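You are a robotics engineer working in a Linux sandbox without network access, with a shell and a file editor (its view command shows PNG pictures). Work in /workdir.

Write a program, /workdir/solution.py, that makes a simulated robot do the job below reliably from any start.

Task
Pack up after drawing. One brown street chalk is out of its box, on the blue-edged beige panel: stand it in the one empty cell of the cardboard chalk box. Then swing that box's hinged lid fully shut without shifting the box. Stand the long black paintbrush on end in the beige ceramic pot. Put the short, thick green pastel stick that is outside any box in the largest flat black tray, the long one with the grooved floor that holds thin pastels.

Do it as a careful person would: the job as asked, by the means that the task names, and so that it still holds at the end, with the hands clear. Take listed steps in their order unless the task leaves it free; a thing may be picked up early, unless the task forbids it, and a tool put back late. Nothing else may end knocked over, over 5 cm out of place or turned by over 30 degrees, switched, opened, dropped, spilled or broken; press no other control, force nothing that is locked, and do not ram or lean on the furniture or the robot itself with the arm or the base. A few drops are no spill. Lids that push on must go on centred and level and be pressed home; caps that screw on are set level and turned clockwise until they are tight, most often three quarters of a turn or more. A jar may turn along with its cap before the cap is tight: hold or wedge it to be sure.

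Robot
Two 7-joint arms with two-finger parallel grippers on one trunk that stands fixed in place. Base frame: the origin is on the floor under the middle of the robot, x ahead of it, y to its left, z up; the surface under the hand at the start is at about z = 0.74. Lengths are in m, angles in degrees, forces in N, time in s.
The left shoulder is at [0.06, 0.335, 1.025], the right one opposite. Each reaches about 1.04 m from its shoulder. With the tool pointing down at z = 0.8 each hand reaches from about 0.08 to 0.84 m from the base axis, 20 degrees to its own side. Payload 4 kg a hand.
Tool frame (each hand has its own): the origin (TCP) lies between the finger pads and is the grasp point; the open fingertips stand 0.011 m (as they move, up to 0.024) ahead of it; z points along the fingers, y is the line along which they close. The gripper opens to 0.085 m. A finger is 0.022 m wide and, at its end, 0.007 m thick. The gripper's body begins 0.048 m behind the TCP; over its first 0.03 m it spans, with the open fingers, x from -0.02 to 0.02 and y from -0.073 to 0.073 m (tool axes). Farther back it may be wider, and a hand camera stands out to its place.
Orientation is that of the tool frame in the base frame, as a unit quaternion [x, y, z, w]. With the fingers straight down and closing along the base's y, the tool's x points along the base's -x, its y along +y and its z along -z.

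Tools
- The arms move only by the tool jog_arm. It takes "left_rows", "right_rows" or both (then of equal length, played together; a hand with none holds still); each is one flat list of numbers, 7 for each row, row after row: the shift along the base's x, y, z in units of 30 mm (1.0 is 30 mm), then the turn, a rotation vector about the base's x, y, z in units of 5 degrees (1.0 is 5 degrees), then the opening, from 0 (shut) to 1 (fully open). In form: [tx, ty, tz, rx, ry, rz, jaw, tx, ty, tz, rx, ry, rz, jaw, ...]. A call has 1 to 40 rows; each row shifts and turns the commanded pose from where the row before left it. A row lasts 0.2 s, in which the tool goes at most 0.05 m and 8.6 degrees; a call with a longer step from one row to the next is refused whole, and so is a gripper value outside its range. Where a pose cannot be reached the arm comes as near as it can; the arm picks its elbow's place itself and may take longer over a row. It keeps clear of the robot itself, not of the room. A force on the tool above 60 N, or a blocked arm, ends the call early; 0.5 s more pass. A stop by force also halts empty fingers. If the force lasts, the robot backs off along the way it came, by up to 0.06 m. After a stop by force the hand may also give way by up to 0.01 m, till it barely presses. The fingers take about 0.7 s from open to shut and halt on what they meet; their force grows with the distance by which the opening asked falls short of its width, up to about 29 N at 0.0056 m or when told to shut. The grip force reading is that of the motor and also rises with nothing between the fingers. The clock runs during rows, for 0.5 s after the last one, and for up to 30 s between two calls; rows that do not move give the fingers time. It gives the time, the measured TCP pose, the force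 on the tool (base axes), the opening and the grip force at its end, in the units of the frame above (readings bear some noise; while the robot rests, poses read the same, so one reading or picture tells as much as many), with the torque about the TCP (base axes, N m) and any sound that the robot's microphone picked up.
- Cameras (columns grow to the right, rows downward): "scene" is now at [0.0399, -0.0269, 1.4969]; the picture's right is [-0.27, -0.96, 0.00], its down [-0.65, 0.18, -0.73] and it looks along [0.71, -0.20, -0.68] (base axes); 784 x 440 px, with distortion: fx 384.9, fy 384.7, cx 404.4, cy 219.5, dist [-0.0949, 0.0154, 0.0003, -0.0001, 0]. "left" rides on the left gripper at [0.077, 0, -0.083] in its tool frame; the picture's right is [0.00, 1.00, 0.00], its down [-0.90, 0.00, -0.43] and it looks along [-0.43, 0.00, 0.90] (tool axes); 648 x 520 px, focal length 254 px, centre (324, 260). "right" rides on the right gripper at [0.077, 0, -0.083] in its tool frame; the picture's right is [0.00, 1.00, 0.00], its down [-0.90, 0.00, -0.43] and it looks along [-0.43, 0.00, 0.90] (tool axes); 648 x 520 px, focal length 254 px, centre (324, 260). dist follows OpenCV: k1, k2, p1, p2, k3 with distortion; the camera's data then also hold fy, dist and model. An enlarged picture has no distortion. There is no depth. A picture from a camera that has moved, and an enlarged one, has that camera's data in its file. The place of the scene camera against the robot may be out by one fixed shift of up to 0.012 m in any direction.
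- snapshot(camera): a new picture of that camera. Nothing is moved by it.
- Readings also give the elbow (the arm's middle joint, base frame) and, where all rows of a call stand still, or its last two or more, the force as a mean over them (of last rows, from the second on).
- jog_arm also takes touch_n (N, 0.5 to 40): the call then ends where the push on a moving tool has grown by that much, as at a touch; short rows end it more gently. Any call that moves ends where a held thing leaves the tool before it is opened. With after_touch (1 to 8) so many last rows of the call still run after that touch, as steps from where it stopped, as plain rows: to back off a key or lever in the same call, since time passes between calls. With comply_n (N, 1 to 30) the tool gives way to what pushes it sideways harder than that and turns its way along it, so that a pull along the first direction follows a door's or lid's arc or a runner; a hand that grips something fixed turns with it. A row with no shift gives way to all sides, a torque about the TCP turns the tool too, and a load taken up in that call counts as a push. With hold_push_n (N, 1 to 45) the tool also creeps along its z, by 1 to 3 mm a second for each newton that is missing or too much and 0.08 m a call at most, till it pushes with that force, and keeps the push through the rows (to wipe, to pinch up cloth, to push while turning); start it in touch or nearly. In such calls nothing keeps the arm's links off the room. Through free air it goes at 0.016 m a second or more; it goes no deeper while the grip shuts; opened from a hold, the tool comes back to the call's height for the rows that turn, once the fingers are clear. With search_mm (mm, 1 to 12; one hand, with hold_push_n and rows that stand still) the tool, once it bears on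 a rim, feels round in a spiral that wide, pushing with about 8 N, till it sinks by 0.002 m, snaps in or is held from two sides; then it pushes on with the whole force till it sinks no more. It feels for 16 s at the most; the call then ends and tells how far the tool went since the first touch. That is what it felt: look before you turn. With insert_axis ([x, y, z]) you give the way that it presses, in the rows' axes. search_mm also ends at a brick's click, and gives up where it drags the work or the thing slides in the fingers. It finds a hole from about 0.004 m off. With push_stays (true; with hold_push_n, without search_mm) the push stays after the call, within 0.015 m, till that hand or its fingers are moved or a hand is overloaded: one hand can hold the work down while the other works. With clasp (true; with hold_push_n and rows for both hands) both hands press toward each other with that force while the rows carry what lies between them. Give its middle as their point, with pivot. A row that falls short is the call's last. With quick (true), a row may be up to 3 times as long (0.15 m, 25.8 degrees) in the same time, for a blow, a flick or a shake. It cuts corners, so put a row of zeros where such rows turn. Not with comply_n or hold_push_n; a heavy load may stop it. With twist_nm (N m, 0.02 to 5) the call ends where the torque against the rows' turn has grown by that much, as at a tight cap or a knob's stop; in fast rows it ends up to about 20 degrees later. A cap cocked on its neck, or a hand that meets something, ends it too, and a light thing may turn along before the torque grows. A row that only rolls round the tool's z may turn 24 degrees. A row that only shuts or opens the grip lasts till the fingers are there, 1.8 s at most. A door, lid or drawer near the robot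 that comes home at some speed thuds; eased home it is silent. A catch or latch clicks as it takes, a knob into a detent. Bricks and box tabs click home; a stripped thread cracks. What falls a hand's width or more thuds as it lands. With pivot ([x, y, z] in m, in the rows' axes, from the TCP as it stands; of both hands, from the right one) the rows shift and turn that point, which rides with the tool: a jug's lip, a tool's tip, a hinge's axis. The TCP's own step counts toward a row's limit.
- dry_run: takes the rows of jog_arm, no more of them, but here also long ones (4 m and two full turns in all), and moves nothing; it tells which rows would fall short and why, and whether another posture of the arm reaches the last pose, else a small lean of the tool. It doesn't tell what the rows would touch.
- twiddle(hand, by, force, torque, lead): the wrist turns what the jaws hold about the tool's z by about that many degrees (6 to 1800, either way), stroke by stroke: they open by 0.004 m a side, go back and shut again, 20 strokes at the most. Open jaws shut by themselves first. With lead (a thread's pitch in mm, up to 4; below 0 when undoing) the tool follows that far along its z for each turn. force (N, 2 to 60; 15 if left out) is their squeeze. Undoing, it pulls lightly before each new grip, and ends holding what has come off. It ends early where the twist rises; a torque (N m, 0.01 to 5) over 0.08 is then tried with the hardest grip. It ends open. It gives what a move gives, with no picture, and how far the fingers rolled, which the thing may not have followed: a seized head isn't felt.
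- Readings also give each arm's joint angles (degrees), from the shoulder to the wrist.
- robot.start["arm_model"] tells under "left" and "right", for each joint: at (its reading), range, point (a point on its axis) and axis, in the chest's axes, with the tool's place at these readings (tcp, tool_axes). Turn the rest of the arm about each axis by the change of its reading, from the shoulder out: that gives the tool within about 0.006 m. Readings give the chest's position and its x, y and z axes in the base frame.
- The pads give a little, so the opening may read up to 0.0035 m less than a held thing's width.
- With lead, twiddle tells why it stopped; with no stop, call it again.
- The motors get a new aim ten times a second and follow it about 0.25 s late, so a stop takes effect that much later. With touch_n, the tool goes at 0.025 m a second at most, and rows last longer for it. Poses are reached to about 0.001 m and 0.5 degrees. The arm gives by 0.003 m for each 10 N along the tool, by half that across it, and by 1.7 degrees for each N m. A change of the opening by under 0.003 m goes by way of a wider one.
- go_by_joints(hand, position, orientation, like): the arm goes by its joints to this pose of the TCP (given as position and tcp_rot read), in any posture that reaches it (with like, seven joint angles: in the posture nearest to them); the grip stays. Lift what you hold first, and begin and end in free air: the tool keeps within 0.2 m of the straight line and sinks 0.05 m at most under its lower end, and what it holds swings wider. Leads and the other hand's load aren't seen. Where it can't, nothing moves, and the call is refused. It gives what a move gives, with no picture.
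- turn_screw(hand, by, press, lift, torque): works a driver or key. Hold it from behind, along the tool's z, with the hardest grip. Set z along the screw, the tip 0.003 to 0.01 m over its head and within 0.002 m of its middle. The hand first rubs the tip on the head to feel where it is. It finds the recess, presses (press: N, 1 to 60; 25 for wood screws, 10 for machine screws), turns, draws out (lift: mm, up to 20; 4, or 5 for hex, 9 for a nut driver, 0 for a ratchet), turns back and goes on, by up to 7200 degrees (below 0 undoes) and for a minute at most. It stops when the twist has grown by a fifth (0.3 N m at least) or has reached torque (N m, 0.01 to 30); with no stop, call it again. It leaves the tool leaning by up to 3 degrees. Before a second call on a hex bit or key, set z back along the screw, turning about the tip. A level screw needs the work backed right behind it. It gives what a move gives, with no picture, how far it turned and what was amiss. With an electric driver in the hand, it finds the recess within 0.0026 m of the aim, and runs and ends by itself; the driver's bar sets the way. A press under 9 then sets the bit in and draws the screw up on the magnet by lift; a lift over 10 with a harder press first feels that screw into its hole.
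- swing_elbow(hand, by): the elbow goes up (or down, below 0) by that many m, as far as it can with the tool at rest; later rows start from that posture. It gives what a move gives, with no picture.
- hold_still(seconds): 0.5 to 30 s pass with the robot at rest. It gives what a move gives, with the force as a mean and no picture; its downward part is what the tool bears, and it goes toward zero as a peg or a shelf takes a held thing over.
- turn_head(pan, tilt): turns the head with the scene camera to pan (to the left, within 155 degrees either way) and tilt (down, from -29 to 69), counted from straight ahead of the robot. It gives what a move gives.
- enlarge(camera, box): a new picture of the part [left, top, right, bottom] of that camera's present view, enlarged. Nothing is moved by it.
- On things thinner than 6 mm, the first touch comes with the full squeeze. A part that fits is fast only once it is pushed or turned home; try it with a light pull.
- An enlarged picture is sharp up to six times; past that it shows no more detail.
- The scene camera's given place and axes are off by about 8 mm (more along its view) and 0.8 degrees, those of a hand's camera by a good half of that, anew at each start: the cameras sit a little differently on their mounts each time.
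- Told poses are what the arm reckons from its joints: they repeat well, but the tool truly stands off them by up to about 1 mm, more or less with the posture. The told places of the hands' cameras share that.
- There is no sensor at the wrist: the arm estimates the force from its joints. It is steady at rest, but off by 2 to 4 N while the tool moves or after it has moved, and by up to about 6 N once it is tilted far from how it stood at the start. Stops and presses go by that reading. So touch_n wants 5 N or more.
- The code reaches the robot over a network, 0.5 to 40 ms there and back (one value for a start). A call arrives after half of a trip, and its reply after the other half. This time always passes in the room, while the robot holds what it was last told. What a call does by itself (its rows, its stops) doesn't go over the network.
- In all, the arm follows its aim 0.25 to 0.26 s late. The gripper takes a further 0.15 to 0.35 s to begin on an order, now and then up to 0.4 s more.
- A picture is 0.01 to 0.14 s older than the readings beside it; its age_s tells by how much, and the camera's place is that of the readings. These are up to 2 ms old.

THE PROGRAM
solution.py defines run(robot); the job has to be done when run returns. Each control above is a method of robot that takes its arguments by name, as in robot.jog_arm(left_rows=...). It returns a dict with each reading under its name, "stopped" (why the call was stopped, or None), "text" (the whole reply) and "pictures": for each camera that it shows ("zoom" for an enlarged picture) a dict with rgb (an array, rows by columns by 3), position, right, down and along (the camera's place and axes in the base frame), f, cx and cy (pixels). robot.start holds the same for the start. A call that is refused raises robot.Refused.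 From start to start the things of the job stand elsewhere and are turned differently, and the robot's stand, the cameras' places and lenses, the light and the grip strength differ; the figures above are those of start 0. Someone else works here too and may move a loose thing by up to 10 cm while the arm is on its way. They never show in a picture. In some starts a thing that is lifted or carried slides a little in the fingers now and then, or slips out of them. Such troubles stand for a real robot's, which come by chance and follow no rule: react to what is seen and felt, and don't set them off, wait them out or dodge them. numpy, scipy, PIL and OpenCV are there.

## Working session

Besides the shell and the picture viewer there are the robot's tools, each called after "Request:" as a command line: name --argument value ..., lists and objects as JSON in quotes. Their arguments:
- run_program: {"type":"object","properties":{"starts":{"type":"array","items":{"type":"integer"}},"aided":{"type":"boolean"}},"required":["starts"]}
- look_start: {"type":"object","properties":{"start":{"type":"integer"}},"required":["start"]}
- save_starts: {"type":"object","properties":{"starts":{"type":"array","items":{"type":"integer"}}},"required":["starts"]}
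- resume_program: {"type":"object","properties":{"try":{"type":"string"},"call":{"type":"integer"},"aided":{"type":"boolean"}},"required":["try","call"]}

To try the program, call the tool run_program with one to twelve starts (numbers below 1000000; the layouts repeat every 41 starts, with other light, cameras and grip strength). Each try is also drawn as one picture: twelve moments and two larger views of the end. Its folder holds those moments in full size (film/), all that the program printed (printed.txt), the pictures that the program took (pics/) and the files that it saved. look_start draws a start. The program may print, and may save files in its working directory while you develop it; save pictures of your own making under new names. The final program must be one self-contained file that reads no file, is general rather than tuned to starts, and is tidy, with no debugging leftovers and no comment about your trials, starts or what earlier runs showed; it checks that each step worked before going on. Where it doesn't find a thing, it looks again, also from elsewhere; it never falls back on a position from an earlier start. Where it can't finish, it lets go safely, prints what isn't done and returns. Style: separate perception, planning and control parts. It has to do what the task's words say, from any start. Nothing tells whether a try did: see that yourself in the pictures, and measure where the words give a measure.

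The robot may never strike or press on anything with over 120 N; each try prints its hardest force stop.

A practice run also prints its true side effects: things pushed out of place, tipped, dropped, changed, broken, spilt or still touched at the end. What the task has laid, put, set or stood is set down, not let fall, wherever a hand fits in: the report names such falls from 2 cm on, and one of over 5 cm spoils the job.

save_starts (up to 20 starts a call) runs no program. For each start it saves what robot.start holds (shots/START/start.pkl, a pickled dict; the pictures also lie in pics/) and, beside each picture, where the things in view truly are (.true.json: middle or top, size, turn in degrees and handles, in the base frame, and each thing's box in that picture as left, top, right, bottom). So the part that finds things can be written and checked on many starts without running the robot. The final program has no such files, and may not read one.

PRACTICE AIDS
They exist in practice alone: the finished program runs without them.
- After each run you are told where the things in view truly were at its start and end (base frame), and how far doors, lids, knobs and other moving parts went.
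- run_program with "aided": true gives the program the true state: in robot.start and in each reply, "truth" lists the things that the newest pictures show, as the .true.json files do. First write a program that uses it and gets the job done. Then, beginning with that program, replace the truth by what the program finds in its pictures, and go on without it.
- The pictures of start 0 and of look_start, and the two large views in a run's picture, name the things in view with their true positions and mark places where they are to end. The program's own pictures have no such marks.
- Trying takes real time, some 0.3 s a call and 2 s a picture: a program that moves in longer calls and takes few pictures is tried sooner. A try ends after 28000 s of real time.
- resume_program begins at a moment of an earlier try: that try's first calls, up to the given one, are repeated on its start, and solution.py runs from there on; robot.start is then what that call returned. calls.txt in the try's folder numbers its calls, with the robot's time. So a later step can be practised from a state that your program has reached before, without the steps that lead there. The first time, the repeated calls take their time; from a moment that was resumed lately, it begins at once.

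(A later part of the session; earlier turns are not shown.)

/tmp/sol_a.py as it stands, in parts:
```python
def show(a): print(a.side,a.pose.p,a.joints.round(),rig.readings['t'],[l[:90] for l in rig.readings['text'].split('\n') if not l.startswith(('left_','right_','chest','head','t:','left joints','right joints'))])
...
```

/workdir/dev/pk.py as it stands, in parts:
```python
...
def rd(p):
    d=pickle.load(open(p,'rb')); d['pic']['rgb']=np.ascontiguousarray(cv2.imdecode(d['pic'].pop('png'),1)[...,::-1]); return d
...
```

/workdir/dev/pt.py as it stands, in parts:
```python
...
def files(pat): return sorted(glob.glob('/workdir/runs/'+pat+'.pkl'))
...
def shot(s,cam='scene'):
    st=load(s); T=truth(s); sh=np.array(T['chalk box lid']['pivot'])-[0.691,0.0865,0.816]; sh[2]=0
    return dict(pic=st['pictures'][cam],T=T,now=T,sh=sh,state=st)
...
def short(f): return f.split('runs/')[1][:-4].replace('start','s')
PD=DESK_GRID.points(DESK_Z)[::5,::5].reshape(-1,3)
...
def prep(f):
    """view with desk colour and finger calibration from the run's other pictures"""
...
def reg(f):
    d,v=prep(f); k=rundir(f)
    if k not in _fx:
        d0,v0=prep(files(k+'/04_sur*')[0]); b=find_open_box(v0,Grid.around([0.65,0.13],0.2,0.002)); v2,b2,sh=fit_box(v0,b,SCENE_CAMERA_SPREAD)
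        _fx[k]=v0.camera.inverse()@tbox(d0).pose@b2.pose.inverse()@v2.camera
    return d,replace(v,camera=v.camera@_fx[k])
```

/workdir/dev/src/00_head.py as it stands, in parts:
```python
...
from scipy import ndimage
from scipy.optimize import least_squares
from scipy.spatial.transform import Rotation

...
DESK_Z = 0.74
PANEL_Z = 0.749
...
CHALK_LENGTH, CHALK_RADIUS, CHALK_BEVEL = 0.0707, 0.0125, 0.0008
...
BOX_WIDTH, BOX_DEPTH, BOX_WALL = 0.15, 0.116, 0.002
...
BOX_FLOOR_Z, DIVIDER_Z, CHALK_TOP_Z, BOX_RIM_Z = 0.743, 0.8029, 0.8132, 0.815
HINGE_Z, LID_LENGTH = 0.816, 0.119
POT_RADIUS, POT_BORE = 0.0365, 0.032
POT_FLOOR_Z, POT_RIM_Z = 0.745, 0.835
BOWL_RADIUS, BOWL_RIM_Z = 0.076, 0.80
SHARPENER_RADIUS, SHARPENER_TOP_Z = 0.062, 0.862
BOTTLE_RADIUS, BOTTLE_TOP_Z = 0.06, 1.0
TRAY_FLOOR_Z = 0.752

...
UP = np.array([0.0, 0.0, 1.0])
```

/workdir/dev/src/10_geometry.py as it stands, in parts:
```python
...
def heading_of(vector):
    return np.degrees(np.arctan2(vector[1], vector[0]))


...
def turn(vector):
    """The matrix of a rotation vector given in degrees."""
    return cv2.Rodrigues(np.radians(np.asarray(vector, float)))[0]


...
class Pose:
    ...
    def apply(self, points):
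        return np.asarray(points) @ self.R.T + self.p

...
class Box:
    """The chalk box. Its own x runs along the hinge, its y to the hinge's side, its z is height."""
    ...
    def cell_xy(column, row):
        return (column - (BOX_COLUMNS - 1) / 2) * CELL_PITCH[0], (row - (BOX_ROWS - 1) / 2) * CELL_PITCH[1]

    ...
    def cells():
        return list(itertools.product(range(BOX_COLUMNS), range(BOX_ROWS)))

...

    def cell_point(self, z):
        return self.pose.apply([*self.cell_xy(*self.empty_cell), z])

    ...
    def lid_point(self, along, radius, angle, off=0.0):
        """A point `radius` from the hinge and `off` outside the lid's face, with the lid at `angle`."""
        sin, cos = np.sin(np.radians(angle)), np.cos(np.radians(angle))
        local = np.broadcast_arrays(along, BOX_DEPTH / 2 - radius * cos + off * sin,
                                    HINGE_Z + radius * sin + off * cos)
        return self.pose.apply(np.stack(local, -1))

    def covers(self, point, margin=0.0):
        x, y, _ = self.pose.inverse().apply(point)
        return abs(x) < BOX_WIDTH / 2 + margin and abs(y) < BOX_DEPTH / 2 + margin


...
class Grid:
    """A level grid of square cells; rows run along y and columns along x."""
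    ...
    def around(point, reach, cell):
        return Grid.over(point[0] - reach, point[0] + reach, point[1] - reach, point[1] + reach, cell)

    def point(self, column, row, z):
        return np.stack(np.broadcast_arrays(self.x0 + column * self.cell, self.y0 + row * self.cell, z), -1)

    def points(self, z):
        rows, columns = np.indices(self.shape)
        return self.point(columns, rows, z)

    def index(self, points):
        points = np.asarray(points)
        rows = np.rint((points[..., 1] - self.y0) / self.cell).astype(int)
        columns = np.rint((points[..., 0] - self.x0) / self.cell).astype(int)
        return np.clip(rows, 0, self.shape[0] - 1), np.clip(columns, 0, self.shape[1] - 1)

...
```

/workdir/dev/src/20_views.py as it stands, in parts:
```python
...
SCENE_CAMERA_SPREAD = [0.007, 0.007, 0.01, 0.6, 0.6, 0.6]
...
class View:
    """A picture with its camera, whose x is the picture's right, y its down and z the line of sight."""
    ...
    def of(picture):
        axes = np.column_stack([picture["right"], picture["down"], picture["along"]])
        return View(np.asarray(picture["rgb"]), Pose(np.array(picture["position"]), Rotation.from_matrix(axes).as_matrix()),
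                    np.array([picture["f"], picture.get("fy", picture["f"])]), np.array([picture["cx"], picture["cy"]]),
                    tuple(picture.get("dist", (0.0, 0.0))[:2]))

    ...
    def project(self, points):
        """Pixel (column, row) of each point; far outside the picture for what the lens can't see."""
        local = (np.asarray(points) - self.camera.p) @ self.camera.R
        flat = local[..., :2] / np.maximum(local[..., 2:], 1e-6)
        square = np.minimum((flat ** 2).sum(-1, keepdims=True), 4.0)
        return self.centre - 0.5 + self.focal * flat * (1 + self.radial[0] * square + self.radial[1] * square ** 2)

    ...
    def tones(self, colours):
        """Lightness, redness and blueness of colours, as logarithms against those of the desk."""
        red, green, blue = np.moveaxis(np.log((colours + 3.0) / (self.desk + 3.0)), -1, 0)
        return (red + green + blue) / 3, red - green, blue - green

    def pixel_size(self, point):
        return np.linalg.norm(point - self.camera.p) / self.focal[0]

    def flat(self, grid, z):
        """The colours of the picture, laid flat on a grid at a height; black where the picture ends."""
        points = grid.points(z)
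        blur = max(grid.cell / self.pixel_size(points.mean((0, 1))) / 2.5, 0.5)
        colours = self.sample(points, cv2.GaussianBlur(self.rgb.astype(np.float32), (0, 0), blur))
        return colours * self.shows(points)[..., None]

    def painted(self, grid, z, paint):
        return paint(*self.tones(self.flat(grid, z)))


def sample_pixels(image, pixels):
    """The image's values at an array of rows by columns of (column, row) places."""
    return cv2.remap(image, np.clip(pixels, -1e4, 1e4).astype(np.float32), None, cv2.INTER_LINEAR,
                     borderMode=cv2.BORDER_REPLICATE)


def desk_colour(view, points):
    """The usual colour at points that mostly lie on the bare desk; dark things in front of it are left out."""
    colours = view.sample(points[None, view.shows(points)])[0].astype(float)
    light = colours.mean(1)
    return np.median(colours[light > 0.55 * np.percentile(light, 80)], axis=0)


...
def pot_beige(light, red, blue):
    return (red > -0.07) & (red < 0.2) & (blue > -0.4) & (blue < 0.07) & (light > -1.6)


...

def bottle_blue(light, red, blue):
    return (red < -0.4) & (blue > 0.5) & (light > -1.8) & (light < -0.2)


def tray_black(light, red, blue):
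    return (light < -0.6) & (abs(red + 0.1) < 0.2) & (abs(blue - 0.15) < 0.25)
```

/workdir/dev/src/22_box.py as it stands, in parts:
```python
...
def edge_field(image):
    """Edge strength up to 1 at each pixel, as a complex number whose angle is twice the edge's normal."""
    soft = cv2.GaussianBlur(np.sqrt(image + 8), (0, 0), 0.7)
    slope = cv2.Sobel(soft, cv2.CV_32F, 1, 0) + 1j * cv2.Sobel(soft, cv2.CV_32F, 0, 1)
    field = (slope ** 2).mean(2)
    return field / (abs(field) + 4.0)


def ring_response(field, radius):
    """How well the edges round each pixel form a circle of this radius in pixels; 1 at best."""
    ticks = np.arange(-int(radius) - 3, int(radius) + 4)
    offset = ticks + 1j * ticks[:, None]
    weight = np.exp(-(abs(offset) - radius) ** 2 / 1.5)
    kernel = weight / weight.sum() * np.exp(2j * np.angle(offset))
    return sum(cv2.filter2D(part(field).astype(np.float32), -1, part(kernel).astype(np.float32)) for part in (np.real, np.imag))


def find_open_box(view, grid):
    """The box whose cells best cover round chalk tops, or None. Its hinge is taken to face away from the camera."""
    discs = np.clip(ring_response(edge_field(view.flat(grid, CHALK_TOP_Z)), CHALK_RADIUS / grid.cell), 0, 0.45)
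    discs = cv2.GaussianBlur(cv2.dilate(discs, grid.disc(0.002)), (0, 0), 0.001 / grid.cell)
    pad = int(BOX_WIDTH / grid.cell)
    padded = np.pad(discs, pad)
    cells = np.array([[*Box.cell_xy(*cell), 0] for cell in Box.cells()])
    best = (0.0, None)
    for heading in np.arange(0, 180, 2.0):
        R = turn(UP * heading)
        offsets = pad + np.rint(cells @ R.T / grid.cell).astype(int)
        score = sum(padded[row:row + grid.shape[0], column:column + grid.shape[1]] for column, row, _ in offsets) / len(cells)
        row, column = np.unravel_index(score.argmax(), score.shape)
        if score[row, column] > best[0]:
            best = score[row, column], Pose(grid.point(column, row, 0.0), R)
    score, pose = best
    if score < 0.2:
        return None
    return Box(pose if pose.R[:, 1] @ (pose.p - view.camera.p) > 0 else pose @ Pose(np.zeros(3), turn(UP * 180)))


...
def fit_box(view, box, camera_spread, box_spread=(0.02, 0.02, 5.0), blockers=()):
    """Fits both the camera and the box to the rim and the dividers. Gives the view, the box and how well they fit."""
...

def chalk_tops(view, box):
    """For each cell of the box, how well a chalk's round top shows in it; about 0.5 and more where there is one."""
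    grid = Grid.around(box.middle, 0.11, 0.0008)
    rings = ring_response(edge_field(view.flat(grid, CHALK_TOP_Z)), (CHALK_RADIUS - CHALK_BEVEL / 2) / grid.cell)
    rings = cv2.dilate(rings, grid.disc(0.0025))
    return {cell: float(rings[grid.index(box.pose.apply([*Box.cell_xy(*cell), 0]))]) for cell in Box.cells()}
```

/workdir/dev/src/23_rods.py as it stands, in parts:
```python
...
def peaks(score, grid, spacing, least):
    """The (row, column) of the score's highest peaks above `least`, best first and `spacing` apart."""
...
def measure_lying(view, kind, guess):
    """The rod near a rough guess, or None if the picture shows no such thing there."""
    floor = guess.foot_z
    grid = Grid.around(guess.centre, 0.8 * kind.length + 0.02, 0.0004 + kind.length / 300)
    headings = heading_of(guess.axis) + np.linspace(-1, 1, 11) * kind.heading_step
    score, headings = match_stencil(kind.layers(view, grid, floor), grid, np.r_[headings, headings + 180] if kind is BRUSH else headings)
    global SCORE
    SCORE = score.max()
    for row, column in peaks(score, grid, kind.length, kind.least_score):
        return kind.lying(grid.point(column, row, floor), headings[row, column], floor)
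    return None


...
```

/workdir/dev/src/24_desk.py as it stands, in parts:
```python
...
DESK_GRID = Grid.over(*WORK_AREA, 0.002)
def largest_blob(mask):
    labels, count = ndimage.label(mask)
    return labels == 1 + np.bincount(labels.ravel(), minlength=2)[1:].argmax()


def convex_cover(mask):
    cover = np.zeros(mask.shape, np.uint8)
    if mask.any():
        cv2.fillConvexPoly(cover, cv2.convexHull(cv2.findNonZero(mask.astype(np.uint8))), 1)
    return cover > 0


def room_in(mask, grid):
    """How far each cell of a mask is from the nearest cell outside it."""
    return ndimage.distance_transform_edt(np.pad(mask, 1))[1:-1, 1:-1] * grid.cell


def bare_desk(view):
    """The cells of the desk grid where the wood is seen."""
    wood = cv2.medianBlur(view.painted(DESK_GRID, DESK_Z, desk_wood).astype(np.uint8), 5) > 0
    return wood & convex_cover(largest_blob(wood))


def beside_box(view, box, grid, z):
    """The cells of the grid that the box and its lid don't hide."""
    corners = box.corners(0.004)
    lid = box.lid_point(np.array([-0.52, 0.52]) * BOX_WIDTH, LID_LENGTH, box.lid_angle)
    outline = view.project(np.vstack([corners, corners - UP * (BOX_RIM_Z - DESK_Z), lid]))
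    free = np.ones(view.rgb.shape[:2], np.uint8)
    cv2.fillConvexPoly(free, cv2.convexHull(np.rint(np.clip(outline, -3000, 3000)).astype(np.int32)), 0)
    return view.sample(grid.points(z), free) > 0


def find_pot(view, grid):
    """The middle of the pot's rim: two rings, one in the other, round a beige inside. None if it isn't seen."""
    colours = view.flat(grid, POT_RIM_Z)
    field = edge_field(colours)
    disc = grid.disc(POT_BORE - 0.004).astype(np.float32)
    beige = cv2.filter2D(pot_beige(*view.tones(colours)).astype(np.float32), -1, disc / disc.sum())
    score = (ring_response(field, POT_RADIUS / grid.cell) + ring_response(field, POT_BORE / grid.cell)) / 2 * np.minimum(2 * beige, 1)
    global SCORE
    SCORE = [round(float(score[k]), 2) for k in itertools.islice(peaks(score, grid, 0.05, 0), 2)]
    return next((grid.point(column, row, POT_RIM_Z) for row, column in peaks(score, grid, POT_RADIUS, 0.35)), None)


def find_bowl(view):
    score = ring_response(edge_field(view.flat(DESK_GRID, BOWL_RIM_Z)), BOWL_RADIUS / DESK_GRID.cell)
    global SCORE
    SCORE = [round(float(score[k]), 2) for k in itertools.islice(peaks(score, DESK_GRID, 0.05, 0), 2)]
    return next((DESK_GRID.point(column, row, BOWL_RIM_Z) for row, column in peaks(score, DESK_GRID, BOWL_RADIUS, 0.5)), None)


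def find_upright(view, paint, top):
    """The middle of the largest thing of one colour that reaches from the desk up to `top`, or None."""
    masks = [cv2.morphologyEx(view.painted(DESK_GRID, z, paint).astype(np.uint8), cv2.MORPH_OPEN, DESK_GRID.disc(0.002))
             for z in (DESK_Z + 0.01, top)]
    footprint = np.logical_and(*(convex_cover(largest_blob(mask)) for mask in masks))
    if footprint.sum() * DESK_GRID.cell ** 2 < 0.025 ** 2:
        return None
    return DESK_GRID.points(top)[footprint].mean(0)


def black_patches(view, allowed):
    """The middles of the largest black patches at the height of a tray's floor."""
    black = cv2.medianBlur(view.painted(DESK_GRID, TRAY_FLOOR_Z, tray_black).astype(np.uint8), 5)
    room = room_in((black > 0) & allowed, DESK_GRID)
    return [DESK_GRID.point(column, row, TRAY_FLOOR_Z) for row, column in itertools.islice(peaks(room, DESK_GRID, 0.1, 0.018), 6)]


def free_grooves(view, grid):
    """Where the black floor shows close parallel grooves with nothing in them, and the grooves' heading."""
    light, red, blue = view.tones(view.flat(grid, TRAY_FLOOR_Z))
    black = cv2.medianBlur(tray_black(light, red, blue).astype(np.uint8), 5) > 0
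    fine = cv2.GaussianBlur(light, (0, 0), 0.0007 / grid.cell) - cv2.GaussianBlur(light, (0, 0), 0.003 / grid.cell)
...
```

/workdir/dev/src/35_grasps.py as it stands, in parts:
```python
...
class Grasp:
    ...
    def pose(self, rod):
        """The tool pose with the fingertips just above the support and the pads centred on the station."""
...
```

View /workdir/start0/pics/000_scene.png

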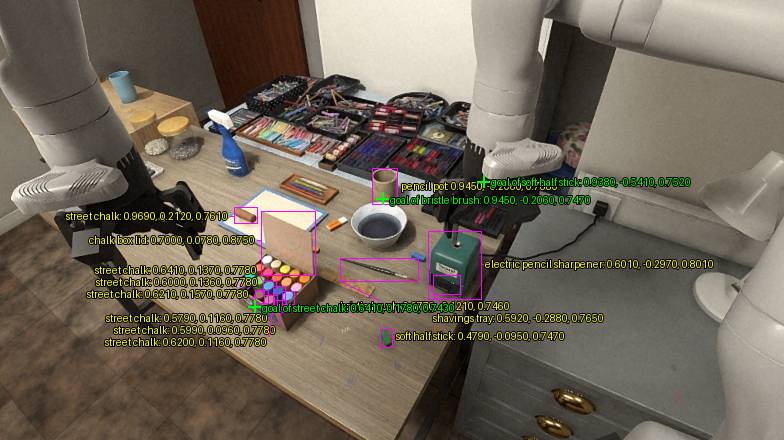

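```bash
cd /workdir/runs; ls 013_start4 013_start4/pics | head -90; cat 013_start4/printed.txt | head -70; cat ../dev/pk.py
```

```text
013_start4:
00_start_scene.pkl
01_start_right.pkl
02_start_left.pkl
03_survey_scene.pkl
04_survey_sceneZ.pkl
05_tile_sceneZ.pkl
06_tile_sceneZ.pkl
07_tile_sceneZ.pkl
08_box_left.pkl
09_box_leftZ.pkl
10_rod_chalk_left.pkl
11_rod_chalk_left.pkl
12_at_chalk_left.pkl
13_over_rest_left.pkl
14_rod_chalk_left.pkl
15_rod_chalk_left.pkl
16_rod_chalk_left.pkl
17_at_chalk_left.pkl
18_lifted_left.pkl
19_hover_leftZ.pkl
20_hover_sceneZ.pkl
21_hover_leftZ.pkl
22_hover_sceneZ.pkl
23_inserted_left.pkl
24_box_left.pkl
25_box_leftZ.pkl
26_survey_sceneZ.pkl
27_lid_left.pkl
28_survey_sceneZ.pkl
29_rod_brush_right.pkl
30_rod_brush_right.pkl
31_rod_brush_right.pkl
32_rod_brush_right.pkl
33_at_brush_right.pkl
34_lifted_brush_right.pkl
35_pot_right.pkl
36_pot_sceneZ.pkl
37_pot_right.pkl
38_pot_sceneZ.pkl
39_brush_down_right.pkl
40_pot_right.pkl
41_pot_sceneZ.pkl
42_survey_sceneZ.pkl
43_rod_stick_right.pkl
44_rod_stick_right.pkl
45_at_stick_right.pkl
46_over_tray_right.pkl
47_over_rest_right.pkl
48_in_tray_right.pkl
49_survey_sceneZ.pkl
calls.txt
film
film.png
pics
printed.txt
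solution.py

013_start4/pics:
000_left.json
000_left.png
000_right.json
000_right.png
000_scene.json
000_scene.png
006_scene.json
006_scene.png
007_zoom.json
007_zoom.png
008_zoom.json
008_zoom.png
009_zoom.json
009_zoom.png
010_zoom.json
010_zoom.png
015_left.json
015_left.png
016_zoom.json
016_zoom.png
023_left.json
023_left.png
025_left.json
025_left.png
028_left.json
028_left.png
031_left.json
031_left.png
038_left.json
038_left.png
044_left.json
[17] survey cell [0.641, 0.178, 0.743] -135.0; chalk [0.969, 0.212, 0.761] y-135.0 t0; brush [0.518, -0.082, 0.746] y44.0 t0; stick [0.505, 0.024, 0.747] y-168.0 t0; pot [0.916, -0.235, 0.788] y133.0 t0 
[28] box cell [0.641, 0.178, 0.743] -135.0 w0.0853
plan chalk Grasp(skew=90, dip=28, camera_up=True, station=0.0, cost=1.6025) [ -5.  62.   6.  37. -66.  53.  80.] [0.8488 0.3312 0.759 ]
[45] rod_chalk chalk [0.969, 0.212, 0.761] y-135.0 t0 tool[-111.2  -10.8   70.6] w0.0853
[46] rod_chalk chalk [0.969, 0.212, 0.761] y-135.0 t0 tool[-32.2  -3.7  22.5] w0.0853
[49] at_chalk chalk [0.969, 0.212, 0.761] y-135.0 t0 tool[-3.4 -0.4  5.3] w0.0853
[53] over_rest chalk [0.851, 0.329, 0.783] y-136.0 t1 tool[-3.6  0.4  5.9] w0.0707
set down True [ 0.0009 -0.0002 -0.0013]
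[60] rod_chalk chalk [0.852, 0.328, 0.752] y-136.0 t0 tool[-38.8   0.5  26. ] w0.0853
plan chalk Grasp(skew=180, dip=35.0, camera_up=True, station=0.027, cost=0.0) [ 22.  49.   8.  58.  53.  56. -87.] [0.6329 0.1863 0.9264]
[76] rod_chalk chalk [0.852, 0.328, 0.752] y-136.0 t0 tool[-87.2   0.7 104.8] w0.0513
[78] rod_chalk chalk [0.852, 0.328, 0.752] y-136.0 t0 tool[-18.9  -0.4  57.3] w0.0513
[80] at_chalk chalk [0.852, 0.328, 0.752] y-136.0 t0 tool[10.9  0.1 36.3] w0.0513
[84] lifted chalk [0.853, 0.329, 0.791] y-136.0 t5 tool[10.5  0.  37.8] w0.0251
hover [0.96 0.97 0.73] [10.3295 -0.0916 35.5503] [-0.5473  0.0077 -0.8369] [0.6414 0.1789 0.    ] -45.19
[90] hover chalk [0.642, 0.177, 0.889] y136.0 t92 tool[11.3 -0.5 37.3] w0.0251
hover [0.94 0.94 0.69] [10.1179 -0.0971 35.727 ] [-0.538  -0.0037 -0.8429] [0.6415 0.1787 0.    ] -45.19
[92] hover chalk [0.641, 0.178, 0.858] y-63.0 t90 tool[10.5 -0.6 37.4] w0.0251
  settled [  0.6   1.  818.4]
  sink 0.807 False [  0.4   1.5 808. ] [-2.3  0.7  0.1]
  settled [ -0.5  -0.3 807.5]
  sink 0.794 False [ -0.4   0.1 794.5] [-2.6  0.8  0.6]
  sink 0.755 True [ -0.6  -0.1 764.9] [-1.9  0.9 -0.2]
[109] inserted chalk [0.641, 0.179, 0.798] y13.0 t90 tool[11.6 -0.8 37.5] w0.0251
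[115] box cell [0.641, 0.178, 0.743] -135.0; chalk [0.641, 0.178, 0.778] y-74.0 t90 tool[ 70.5  -0.6 130.1] w0.0853
[124] survey cell [0.641, 0.178, 0.743] -135.0; chalk [0.641, 0.178, 0.778] y-74.0 t90; brush [0.518, -0.082, 0.746] y44.0 t0; stick [0.505, 0.024, 0.747] y-168.0 t0; pot [0.916, -0.235, 0.788] y133.0 t0 
lid True [0.6102 0.1587 0.8438] True
[155] lid chalk [0.641, 0.178, 0.778] y-76.0 t90 tool[ 45.7  24.6 162. ] w0.0
[164] survey cell [0.641, 0.178, 0.743] -135.0; chalk [0.641, 0.178, 0.778] y-76.0 t90; brush [0.518, -0.082, 0.746] y44.0 t0; stick [0.505, 0.024, 0.747] y-168.0 t0; pot [0.916, -0.235, 0.788] y133.0 t0 
plan brush Grasp(skew=180, dip=90, camera_up=False, station=0.025, cost=0.0) [ 10.  39. -42.  62.  25.  87.  -2.] [ 0.9305 -0.2333  0.9899]
[171] rod_brush brush [0.518, -0.082, 0.746] y44.0 t0 tool[-24.8   0.1 139.3]; stick [0.505, 0.024, 0.747] y-168.0 t0 tool[ 39.5 -85.1 138.5] w0.0383
[173] rod_brush brush [0.57, -0.063, 0.746] y43.0 t0 tool[25.  22.2 55.6]; stick [0.505, 0.024, 0.747] y-168.0 t0 tool[ 38.8 -85.6  54. ] w0.0383
plan brush Grasp(skew=180, dip=90, camera_up=False, station=0.025, cost=0.0) [ 22.  44. -15.  46.  10.  91.  10.] [ 0.9305 -0.2333  0.9899]
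[180] rod_brush brush [0.57, -0.063, 0.746] y43.0 t0 tool[-24.2   0.4 140.4]; stick [0.505, 0.024, 0.747] y-168.0 t0 tool[ -12.1 -107.5  139.2] w0.0383
[181] rod_brush brush [0.57, -0.063, 0.746] y43.0 t0 tool[-24.6  -0.2  54.8]; stick [0.505, 0.024, 0.747] y-168.0 t0 tool[ -12.4 -108.1   54.1] w0.0383
[183] at_brush brush [0.57, -0.063, 0.746] y43.0 t0 tool[-25.6   0.4  19.5]; stick [0.505, 0.024, 0.747] y-168.0 t0 tool[ -13.5 -107.6   18.8] w0.0383
[186] lifted_brush brush [0.57, -0.064, 0.796] y44.0 t1 tool[-25.6   0.8  19.9]; stick [0.505, 0.024, 0.747] y-168.0 t0 tool[ -13.6 -107.9   68.8] w0.0124
[191] pot brush [0.814, -0.245, 0.96] y9.0 t73 tool[-25.2  -0.4  19.5] w0.0124
[191] pot brush [0.814, -0.245, 0.959] y9.0 t73 tool[-26.1  -0.4  19.8] w0.0124
[193] pot brush [0.942, -0.231, 0.961] y7.0 t73 tool[-25.3  -0.2  19.5] w0.0124
[193] pot brush [0.942, -0.231, 0.96] y8.0 t73 tool[-26.2  -0.2  19.8] w0.0124
brush down True 0.7432344219010188 [ 1.6 -2.7  2.5]
[201] brush_down brush [0.942, -0.231, 0.851] y8.0 t73 tool[-25.5   0.2  18.9]; pot [0.916, -0.235, 0.788] y133.0 t0 tool[-93.4   1.3  11.4] w0.0124
[208] pot brush [0.944, -0.232, 0.839] y5.0 t57 tool[-36.2   0.9 104.9]; pot [0.916, -0.235, 0.788] y133.0 t0 tool[-93.2   1.   92.8] w0.0297
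[208] pot brush [0.944, -0.232, 0.839] y5.0 t57 tool[-36.2   0.9 104.9]; pot [0.916, -0.235, 0.788] y133.0 t0 tool[-93.2   1.   92.8] w0.0297
[216] survey cell [0.641, 0.178, 0.743] -135.0; chalk [0.641, 0.178, 0.778] y-76.0 t90; brush [0.944, -0.232, 0.839] y5.0 t57; stick [0.505, 0.024, 0.747] y-168.0 t0; pot [0.916, -0.235, 0.788] y133.0 t0 
plan stick Grasp(skew=180, dip=70, camera_up=True, station=0.0, cost=0.0) [ 34.  25. -16.  82.  22.  59. -44.] [ 0.8172 -0.4222  0.78  ]
[224] rod_stick stick [0.505, 0.024, 0.747] y-168.0 t0 tool[-44.4  -0.4 133.6] w0.0397
[225] rod_stick stick [0.505, 0.024, 0.747] y-168.0 t0 tool[-15.3   0.1  54.2] w0.0397
[227] at_stick stick [0.505, 0.024, 0.747] y-168.0 t0 tool[-4.   0.3 21.1] w0.0397
[235] over_tray stick [0.82, -0.426, 0.848] y135.0 t0 tool[-3.8 -0.1 21.4] w0.014
[236] over_rest stick [0.82, -0.424, 0.789] y135.0 t1 tool[-4.  -0.3 21.3] w0.014
set down True [ 0.0001 -0.0002  0.0006]
[243] in_tray stick [0.822, -0.423, 0.758] y135.0 t32 tool[-17.3  -3.6  59.9] w0.0275
[248] survey cell [0.641, 0.178, 0.743] -135.0; chalk [0.641, 0.178, 0.778] y-76.0 t90; brush [0.944, -0.232, 0.839] y5.0 t57; stick [0.822, -0.423, 0.758] y135.0 t32; pot [0.916, -0.235, 0.788] y133.0 t0 
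import pickle,sys,glob,cv2,numpy as np
def rd(p):
    d=pickle.load(open(p,'rb')); d['pic']['rgb']=np.ascontiguousarray(cv2.imdecode(d['pic'].pop('png'),1)[...,::-1]); return d
if __name__=='__main__':
    sys.path.insert(0,'/workdir/dev'); from mont import mont
    cols,W=int(sys.argv[1]),int(sys.argv[2]); ims=[]
    for p in sys.argv[3:]:
        i=rd(p)['pic']['rgb'][...,::-1]; k=W/i.shape[1]
        i=cv2.resize(i,None,fx=k,fy=k,interpolation=cv2.INTER_AREA if k<1 else cv2.INTER_CUBIC); cv2.putText(i,'/'.join(p.split('/')[-2:])[:-4],(4,14),0,0.5,(0,255,255),1); ims.append(i)
    cv2.imwrite('/tmp/m.png',mont(ims,cols))
```

```bash
cd /workdir/dev; python3 pk.py 2 784 ../runs/013_start4/03_survey_scene.pkl ../runs/013_start4/04_survey_sceneZ.pkl ../runs/013_start4/49_survey_sceneZ.pkl ../runs/013_start4/07_tile_sceneZ.pkl; python3 -c "
from pk import rd
for f in ['03_survey_scene','04_survey_sceneZ','09_box_leftZ']:
    d=rd('../runs/013_start4/'+f+'.pkl'); print(d['pic']['rgb'].shape,{k:v for k,v in d['pic'].items() if k!='rgb'})
print(d['state'].keys())
for t in d['all'][:3]: print(t)
print({k:(v.get('centre',v.get('top')),v.get('size')) for k,v in d['T'].items()})
"
```

```text
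(440, 784, 3) {'position': array([ 0.0412, -0.0207,  1.4965]), 'right': array([-0.2085, -0.978 ,  0.    ]), 'down': array([-0.666 ,  0.142 , -0.7323]), 'along': array([ 0.7162, -0.1527, -0.681 ]), 'f': 375.3, 'cx': 404.4, 'cy': 219.5, 'fy': 375.1, 'dist': array([-0.0949,  0.0154,  0.0003, -0.0001,  0.    ]), 'model': 'radial', 'age_s': 0.04}
(443, 784, 3) {'position': array([ 0.0412, -0.0207,  1.4965]), 'right': array([-0.2085, -0.978 ,  0.    ]), 'down': array([-0.666 ,  0.142 , -0.7323]), 'along': array([ 0.7162, -0.1527, -0.681 ]), 'f': 609.7, 'cx': 509.1, 'cy': 116.6, 'age_s': 0.023}
(520, 648, 3) {'position': array([0.5541, 0.2242, 0.9804]), 'right': array([ 0.7077,  0.7065, -0.0011]), 'down': array([ 0.4225, -0.4221,  0.8021]), 'along': array([ 0.5662, -0.5682, -0.5972]), 'f': 502.4, 'cx': 319.1, 'cy': 433.0, 'age_s': 0.028}
dict_keys(['stopped', 't', 'left_position', 'left_tcp_rot', 'left_ft_force', 'left_ft_torque', 'left_width', 'left_grip_force', 'left_joint angles', 'left_elbow', 'right_position', 'right_tcp_rot', 'right_ft_force', 'right_ft_torque', 'right_width', 'right_grip_force', 'right_joint angles', 'right_elbow', "left joints allow a turn about the tool's z of", 'chest position', 'chest axes', 'head pan, tilt'])
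{'name': 'street chalk', 'centre': [0.969, 0.212, 0.761], 'size': [0.071, 0.025, 0.025], 'yaw': -135.0, 'tilt': 0, 'foot_top_z': [0.749, 0.774]}
{'name': 'empty cell of the chalk box', 'top': [0.641, 0.178, 0.743], 'size': [0.028, 0.027], 'yaw': -135.0}
{'name': 'chalk box lid', 'centre': [0.7, 0.078, 0.875], 'handles': [[0.707, 0.071, 0.928]], 'moves': 'turns', 'axis': [0.71, 0.71, 0.0], 'pivot': [0.691, 0.087, 0.816], 'now': 101.0, 'shut_open': [0.0, 112.0]}
{'street chalk': ([0.969, 0.212, 0.761], [0.071, 0.025, 0.025]), 'empty cell of the chalk box': ([0.641, 0.178, 0.743], [0.028, 0.027]), 'chalk box lid': ([0.7, 0.078, 0.875], None), 'bristle brush': ([0.518, -0.082, 0.746], [0.22, 0.012, 0.012]), 'pencil pot': ([0.916, -0.235, 0.788], [0.074, 0.072, 0.095]), 'soft half stick': ([0.505, 0.024, 0.747], [0.038, 0.014, 0.014]), 'slotted pastel tray': ([0.938, -0.541, 0.752], [0.23, 0.444]), 'electric pencil sharpener': ([0.601, -0.297, 0.801], [0.092, 0.1, 0.122])}
```

View /tmp/m.png

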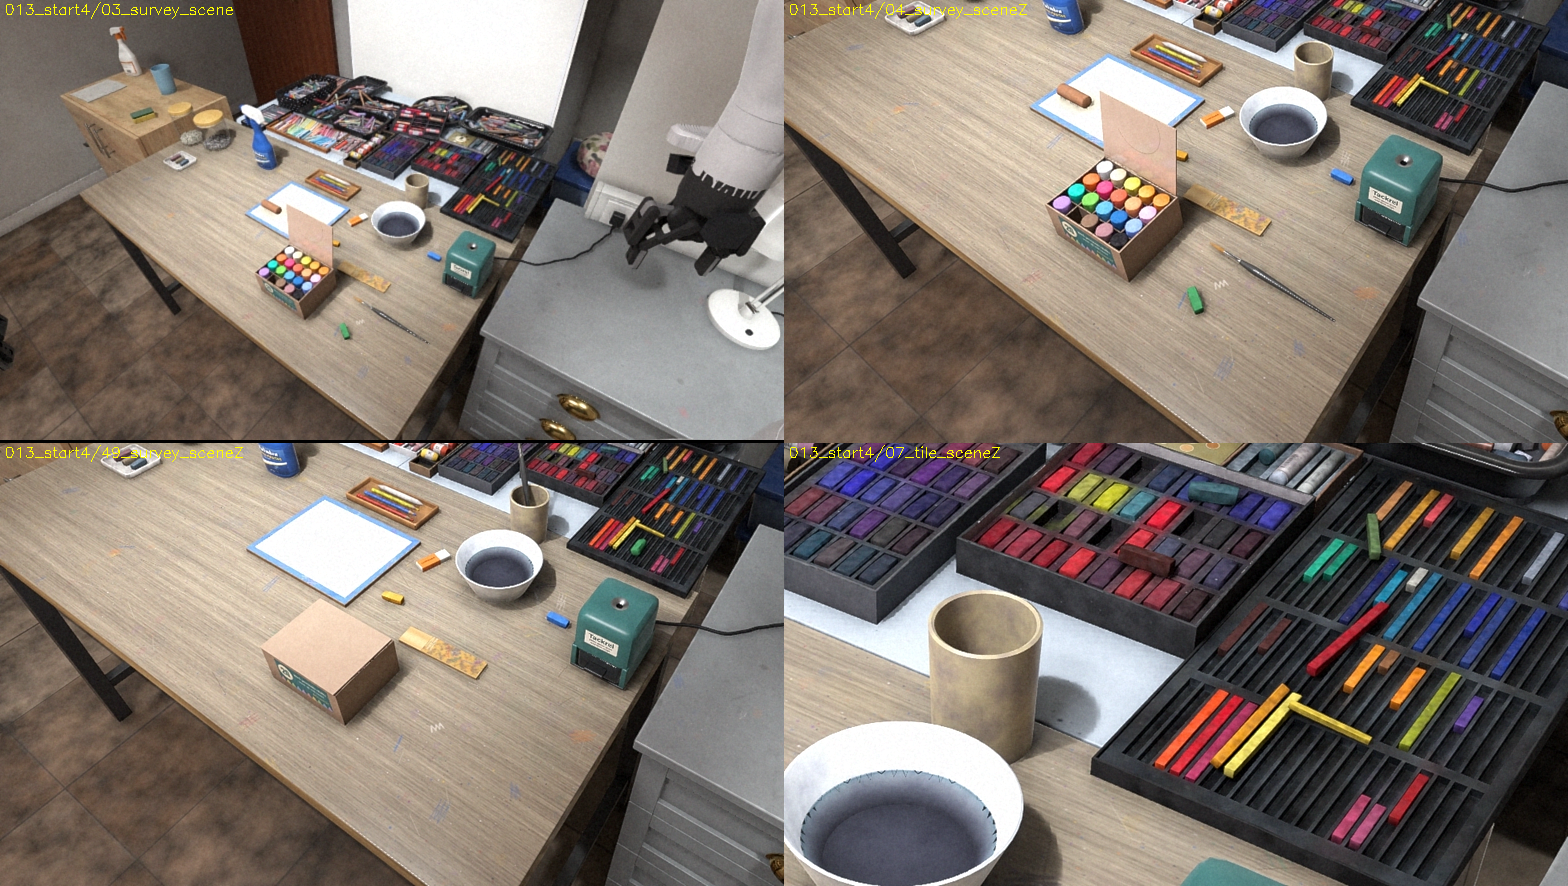

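```bash
cd /workdir/dev; cp -r src src_old; python3 - <<'EOF'
import re
def sub(f,a,b,n=1):
    s=open('src/'+f).read(); assert s.count(a)>=1,(f,a); open('src/'+f,'w').write(s.replace(a,b) if n==0 else s.replace(a,b,n))
sub('00_head.py','BOTTLE_RADIUS, BOTTLE_TOP_Z = 0.06, 1.0\n','')
sub('00_head.py','from scipy.optimize import least_squares\n','')
sub('20_views.py','''def bottle_blue(light, red, blue):
    return (red < -0.4) & (blue > 0.5) & (light > -1.8) & (light < -0.2)


''','''def brush_black(light, red, blue):
    return (light < -0.4) & (blue > 0.0) & (red < 0.05)


def vivid(light, red, blue):
    return (np.hypot(red, blue) > 0.45) & (light > -1.2)


''')
sub('23_rods.py','''    global SCORE
    SCORE = score.max()
''','')
sub('22_box.py','''def ring_response(field, radius):
    """How well the edges round each pixel form a circle of this radius in pixels; 1 at best."""
    ticks = np.arange(-int(radius) - 3, int(radius) + 4)
    offset = ticks + 1j * ticks[:, None]
    weight = np.exp(-(abs(offset) - radius) ** 2 / 1.5)
''','''def ring_response(field, radius, square_heading=None):
    """How well the edges round each pixel form a circle of this radius in pixels; 1 at best.

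    With a square's heading, only those arcs count that such a square's sides can't be taken for.
    """
    ticks = np.arange(-int(radius) - 3, int(radius) + 4)
    offset = ticks + 1j * ticks[:, None]
    weight = np.exp(-(abs(offset) - radius) ** 2 / 1.5)
    if square_heading is not None:
        weight *= np.sin(2 * (np.angle(offset) - np.radians(square_heading))) ** 4
''')
sub('22_box.py','Its hinge is taken to face away from the camera.','Its hinge is taken to face away from the robot.')
sub('22_box.py','''    return Box(pose if pose.R[:, 1] @ (pose.p - view.camera.p) > 0 else pose @ Pose(np.zeros(3), turn(UP * 180)))''',
'''    return Box(pose).backing(pose.p)''')
sub('10_geometry.py','''    def cell_point(self, z):''','''    def backing(self, direction):
        """The same box, turned half round if its hinge's side faces against the direction."""
        return self if self.back @ direction >= 0 else replace(self, pose=self.pose @ Pose(np.zeros(3), turn(UP * 180)))

    def cell_point(self, z):''')
s=open('src/22_box.py').read(); s=s[:s.index('def chalk_tops')]
s+='''def measure_box(view, box, camera_spread, blockers=()):
    """Fits the box from where it was, or else from where its chalks show. Gives (view, box), or None."""
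    fit = fit_box(view, box, camera_spread, blockers=blockers)
    rough = find_open_box(view, Grid.around(box.middle, 0.18, 0.0012)) if fit[2] < 0.8 else None
    if rough:
        second = fit_box(view, replace(box, pose=rough.backing(box.back).pose), camera_spread, blockers=blockers)
        fit = max(fit, second, key=lambda item: item[2])
    return fit[:2] if fit[2] > 0.6 else None


def empty_cells(views, box):
    """The cells of the box in which the views show no round top of a chalk."""
    grid = Grid.around(box.middle, 0.11, 0.0008)
    radius = (CHALK_RADIUS - CHALK_BEVEL / 2) / grid.cell
    rings = np.mean([cv2.dilate(ring_response(edge_field(3 * view.flat(grid, CHALK_TOP_Z)), radius, heading_of(box.back)),
                                grid.disc(0.002)) for view in views], axis=0)
    return [cell for cell in Box.cells() if rings[grid.index(box.pose.apply([*Box.cell_xy(*cell), 0]))] < 0.28]


def measure_lid(view, box, angles):
    """The one of these angles at which the lid's three free edges best meet edges in the picture, and how well."""
    field = edge_field(view.rgb.astype(np.float32))
    field = cv2.GaussianBlur(np.dstack([field.real, field.imag]).astype(np.float32), (0, 0), 0.001 / view.pixel_size(box.middle))
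    steps, half, length = np.linspace(0.1, 0.9, 30), BOX_WIDTH / 2 - 0.001, LID_LENGTH - 0.001
    score = 0.0
    for along, radius in ((-half, steps * length), (half, steps * length), ((2 * steps - 1) * half, length)):
        pixels = view.project(box.lid_point(along, radius, angles[:, None], 0.001))
        direction = np.exp(2j * np.angle((pixels[:, -1] - pixels[:, 0]) @ [1, 1j]))
        score = score - np.real(sample_pixels(field, pixels).mean(1) @ [1, 1j] / direction) / 3
    return float(angles[score.argmax()]), float(score.max())


'''
open('src/22_box.py','w').write(s)

s=open('src/24_desk.py').read(); s=s[:s.index('def find_pot')]
s=s.replace('''def beside_box(''','''def open_ground(view):
    """The cells of the desk grid round which most of what is seen is the bare desk or the panel."""
    plain = view.painted(DESK_GRID, DESK_Z, plain_ground) & convex_cover(bare_desk(view))
    return share_around(plain, DESK_GRID, 0.02) > 0.4


def floor_under(view, point):
    """The desk's height if there is wood round the point, else the panel's."""
    return DESK_Z if view.painted(Grid.around(point, 0.045, 0.002), DESK_Z, desk_wood).mean() > 0.4 else PANEL_Z


def beside_box(''').replace('''def bare_desk(''','''def share_around(mask, grid, reach):
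    return cv2.GaussianBlur(mask.astype(np.float32), (0, 0), reach / grid.cell)


def bare_desk(''')
s+='''def find_pot(view, grid):
    """The middle of the pot's rim: two rings, one in the other, round a beige inside. None if it isn't seen."""
    colours = view.flat(grid, POT_RIM_Z)
    field = edge_field(colours)
    disc = grid.disc(POT_BORE - 0.004).astype(np.float32)
    beige = cv2.filter2D(pot_beige(*view.tones(colours)).astype(np.float32), -1, disc / disc.sum())
    rings = (ring_response(field, POT_RADIUS / grid.cell) + ring_response(field, POT_BORE / grid.cell)) / 2
    return best_place(rings * np.minimum(2 * beige, 1), grid, POT_RIM_Z, 0.48)


def best_place(score, grid, z, least):
    return next((grid.point(column, row, z) for row, column in peaks(score, grid, grid.cell, least)), None)


def black_in_pot(view, pot):
    """The share of the pot's mouth that something black covers."""
    grid = Grid.around(pot, POT_BORE, 0.0005)
    mouth = np.linalg.norm(grid.points(pot[2]) - pot, axis=-1) < POT_BORE - 0.005
    return float(cv2.medianBlur(view.painted(grid, POT_RIM_Z, brush_black).astype(np.uint8), 5)[mouth].mean())


def find_bowl(view):
    """The middle of the water bowl's rim, or None."""
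    rings = ring_response(edge_field(view.flat(DESK_GRID, BOWL_RIM_Z)), BOWL_RADIUS / DESK_GRID.cell)
    return best_place(rings, DESK_GRID, BOWL_RIM_Z, 0.58)


def find_sharpener(view):
    """The middle of the sharpener, or None. Where its outlines at its foot and at its top overlap, there it stands."""
    masks = [cv2.morphologyEx(view.painted(DESK_GRID, z, sharpener_teal).astype(np.uint8), cv2.MORPH_OPEN, DESK_GRID.disc(0.002))
             for z in (DESK_Z + 0.01, SHARPENER_TOP_Z - 0.007)]
    footprint = np.logical_and(*(convex_cover(largest_blob(mask)) for mask in masks))
    if footprint.sum() * DESK_GRID.cell ** 2 < 0.025 ** 2:
        return None
    return DESK_GRID.points(SHARPENER_TOP_Z)[footprint].mean(0)


def tray_candidates(view):
    """Places that are mostly black with some vivid colour among it, the likeliest first."""
    black, coloured = (share_around(view.painted(DESK_GRID, TRAY_FLOOR_Z, paint), DESK_GRID, 0.035) for paint in (tray_black, vivid))
    return [DESK_GRID.point(column, row, TRAY_FLOOR_Z)
            for row, column in peaks(black * np.minimum(coloured / 0.05, 1), DESK_GRID, 0.15, 0.45)]


@dataclass
class TraySpot:
    """An empty part of the tray's grooved floor."""
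    middle: np.ndarray
    room: float
    groove_heading: float


def find_tray_spot(view, near):
    """The roomiest place near a point where a black floor shows close parallel grooves with nothing in them."""
    grid = Grid.around(near, 0.14, 0.001)
    light, red, blue = view.tones(view.flat(grid, TRAY_FLOOR_Z))
    black = cv2.medianBlur(tray_black(light, red, blue).astype(np.uint8), 5) > 0
    fine = cv2.GaussianBlur(light, (0, 0), 0.0007 / grid.cell) - cv2.GaussianBlur(light, (0, 0), 0.003 / grid.cell)
    field = (np.gradient(fine, axis=1) + 1j * np.gradient(fine, axis=0)) ** 2
    field *= black / (abs(field) + 1e-4)
    grain = np.angle(field.sum())
    parallel = share_around(np.real(field * np.exp(-1j * grain)), grid, 0.004)
    room = room_in(black & (parallel > 0.5), grid)
    row, column = np.unravel_index(share_around(room, grid, 0.005).argmax(), grid.shape)
    return TraySpot(grid.point(column, row, TRAY_FLOOR_Z), room[row, column], np.degrees(grain) / 2 + 90)


'''
open('src/24_desk.py','w').write(s)
EOF
cat > t.py <<'EOF'
from pt import *
# start pictures: box, hinge side, lid angle, pot, bowl, sharpener, tray candidates
for s in range(0,30,2):
    d=shot(s); v=View.of(d['pic']); v.desk=desk_colour(v,PD); sh=d['sh']
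    b=find_open_box(v,DESK_GRID)
    if b is None: print(s,'nobox'); continue
    v2,b2,share=fit_box(v,b,SCENE_CAMERA_SPREAD)
    A=np.arange(70,116,1.0)
    p=find_pot(v,DESK_GRID); bw=find_bowl(v); sp=find_sharpener(v)
    r=lambda q:None if q is None else (q-sh)[:2].round(3)
    print(s,r(b2.middle),round(share,2),np.round(measure_lid(v2,b2,A),2),np.round(measure_lid(v2,b2.backing(-b2.back),A),2),None if p is None else ((p-d['T']['pencil pot']['centre'])[:2]*1000).round(),r(bw),r(sp))
for f in files('013*/03_sur*'):
    d,v=prep(f); print(short(f),[(c-d['sh'])[:2].round(2).tolist() for c in tray_candidates(v)])
for f in files('013*/07_tile*'):
    d,v=prep(f); t=find_tray_spot(v,np.array([0.86,-0.47,.75])+d['sh']); print(short(f),(t.middle-d['sh']).round(3),round(t.room,3),round(t.groove_heading))
for f in files('013*/*_pot_sceneZ'):
    d,v=reg(f); p=find_pot(v,Grid.around(d['T']['pencil pot']['centre'],0.12,0.001)); 
    print(short(f),None if p is None else (((p-d['T']['pencil pot']['centre'])[:2]*1000).round(),round(black_in_pot(v,p),3)),d['T']['bristle brush']['centre'][2])
EOF
python3 t.py
```

```text
0 [0.648 0.118] 0.34 [100.     0.77] [113.     0.42] [-15. -10.] [ 0.782 -0.164] [ 0.589 -0.306]
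2 [0.64  0.106] 0.28 [99.    0.58] [113.     0.43] None None [ 0.588 -0.306]
4 [0.647 0.112] 0.24 [99.    0.58] [114.     0.42] [-22.  -9.] [ 0.78  -0.163] [ 0.592 -0.303]
6 [0.631 0.127] 0.48 [100.     0.64] [112.    0.4] [-31.  17.] None [ 0.574 -0.289]
8 [0.649 0.123] 0.23 [98.   0.5] [113.     0.54] [ 42. -10.] [ 0.83  -0.163] [ 0.628 -0.308]
10 [0.658 0.113] 0.3 [100.     0.68] [114.     0.55] [  5. -13.] [ 0.8   -0.165] [ 0.614 -0.31 ]
12 [0.665 0.121] 0.33 [99.    0.74] [115.     0.43] None None [ 0.616 -0.303]
14 [0.655 0.122] 0.25 [101.     0.33] [115.     0.22] [-9.  6.] [ 0.788 -0.149] [ 0.592 -0.288]
16 [0.643 0.119] 0.29 [98.   0.6] [111.     0.45] None None [ 0.58  -0.293]
18 [0.648 0.111] 0.35 [99.    0.66] [113.     0.41] [-16.  -3.] [ 0.782 -0.159] [ 0.601 -0.303]
20 [0.643 0.11 ] 0.29 [97.    0.56] [114.     0.41] [-9. -4.] [ 0.786 -0.162] [ 0.59  -0.303]
22 [0.645 0.113] 0.4 [99.    0.58] [115.     0.39] [-26.  -3.] [ 0.776 -0.159] [ 0.586 -0.296]
24 [0.642 0.13 ] 0.27 [96.    0.59] [113.     0.37] [-8. 11.] None [ 0.598 -0.279]
26 [0.658 0.125] 0.37 [100.     0.72] [115.     0.41] None None [ 0.601 -0.295]
28 [0.649 0.131] 0.37 [100.     0.75] [115.    0.4] [-4.  4.] [ 0.794 -0.148] [ 0.596 -0.288]
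013_s1/03_survey_scene [[1.04, -0.75], [0.91, -0.67], [0.81, -0.55], [1.0, -0.46], [0.8, -0.4], [1.12, -0.23], [1.14, -0.63], [0.58, -0.36]]
013_s2/03_survey_scene [[0.89, -0.68], [0.99, -0.47], [1.03, -0.75], [0.8, -0.56], [1.12, -0.17], [0.78, -0.41], [1.12, -0.59], [0.57, -0.37], [1.25, -0.36]]
013_s3/03_survey_scene [[0.89, -0.65], [0.99, -0.44], [1.11, -0.17], [0.8, -0.53], [1.04, -0.72], [0.79, -0.38], [0.21, -0.37], [0.57, -0.34], [1.12, -0.57], [1.19, -0.3]]
013_s4/03_survey_scene [[1.03, -0.75], [0.88, -0.68], [0.72, -0.49], [1.1, -0.2], [0.98, -0.46], [1.11, -0.62], [1.25, -0.36], [0.58, -0.37], [0.8, -0.37]]
013_s5/03_survey_scene [[1.05, -0.73], [1.01, -0.44], [0.82, -0.53], [0.91, -0.65], [1.14, -0.16], [0.81, -0.38], [1.16, -0.62], [0.59, -0.34]]
013_s6/03_survey_scene [[0.89, -0.65], [0.79, -0.51], [0.99, -0.44], [1.04, -0.67], [1.09, -0.14], [1.25, -0.33], [0.78, -0.36], [0.56, -0.34], [1.12, -0.54], [1.01, -0.29]]
013_s1/07_tile_sceneZ [ 0.82  -0.425  0.752] 0.033 136
013_s2/07_tile_sceneZ [ 0.808 -0.439  0.752] 0.034 135
013_s3/07_tile_sceneZ [ 0.814 -0.412  0.752] 0.034 136
013_s4/07_tile_sceneZ [ 0.801 -0.427  0.752] 0.033 135
013_s5/07_tile_sceneZ [ 0.831 -0.408  0.752] 0.034 136
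013_s6/07_tile_sceneZ [ 0.802 -0.409  0.752] 0.033 137
013_s1/34_pot_sceneZ (array([7., 1.]), 0.0) 0.96
013_s1/36_pot_sceneZ (array([7., 1.]), 0.0) 0.96
013_s1/39_pot_sceneZ None 0.84
013_s3/34_pot_sceneZ (array([6., 1.]), 0.0) 0.96
013_s3/36_pot_sceneZ (array([5., 0.]), 0.0) 0.961
013_s3/39_pot_sceneZ None 0.839
013_s4/36_pot_sceneZ (array([6., 0.]), 0.0) 0.959
013_s4/38_pot_sceneZ (array([6., 0.]), 0.009) 0.96
013_s4/41_pot_sceneZ None 0.839
013_s5/34_pot_sceneZ (array([9., 0.]), 0.0) 0.96
013_s5/36_pot_sceneZ (array([9., 0.]), 0.0) 0.961
013_s5/39_pot_sceneZ None 0.839
013_s6/34_pot_sceneZ (array([5., 0.]), 0.0) 0.963
013_s6/36_pot_sceneZ (array([6., 0.]), 0.0) 0.962
013_s6/39_pot_sceneZ None 0.839
```

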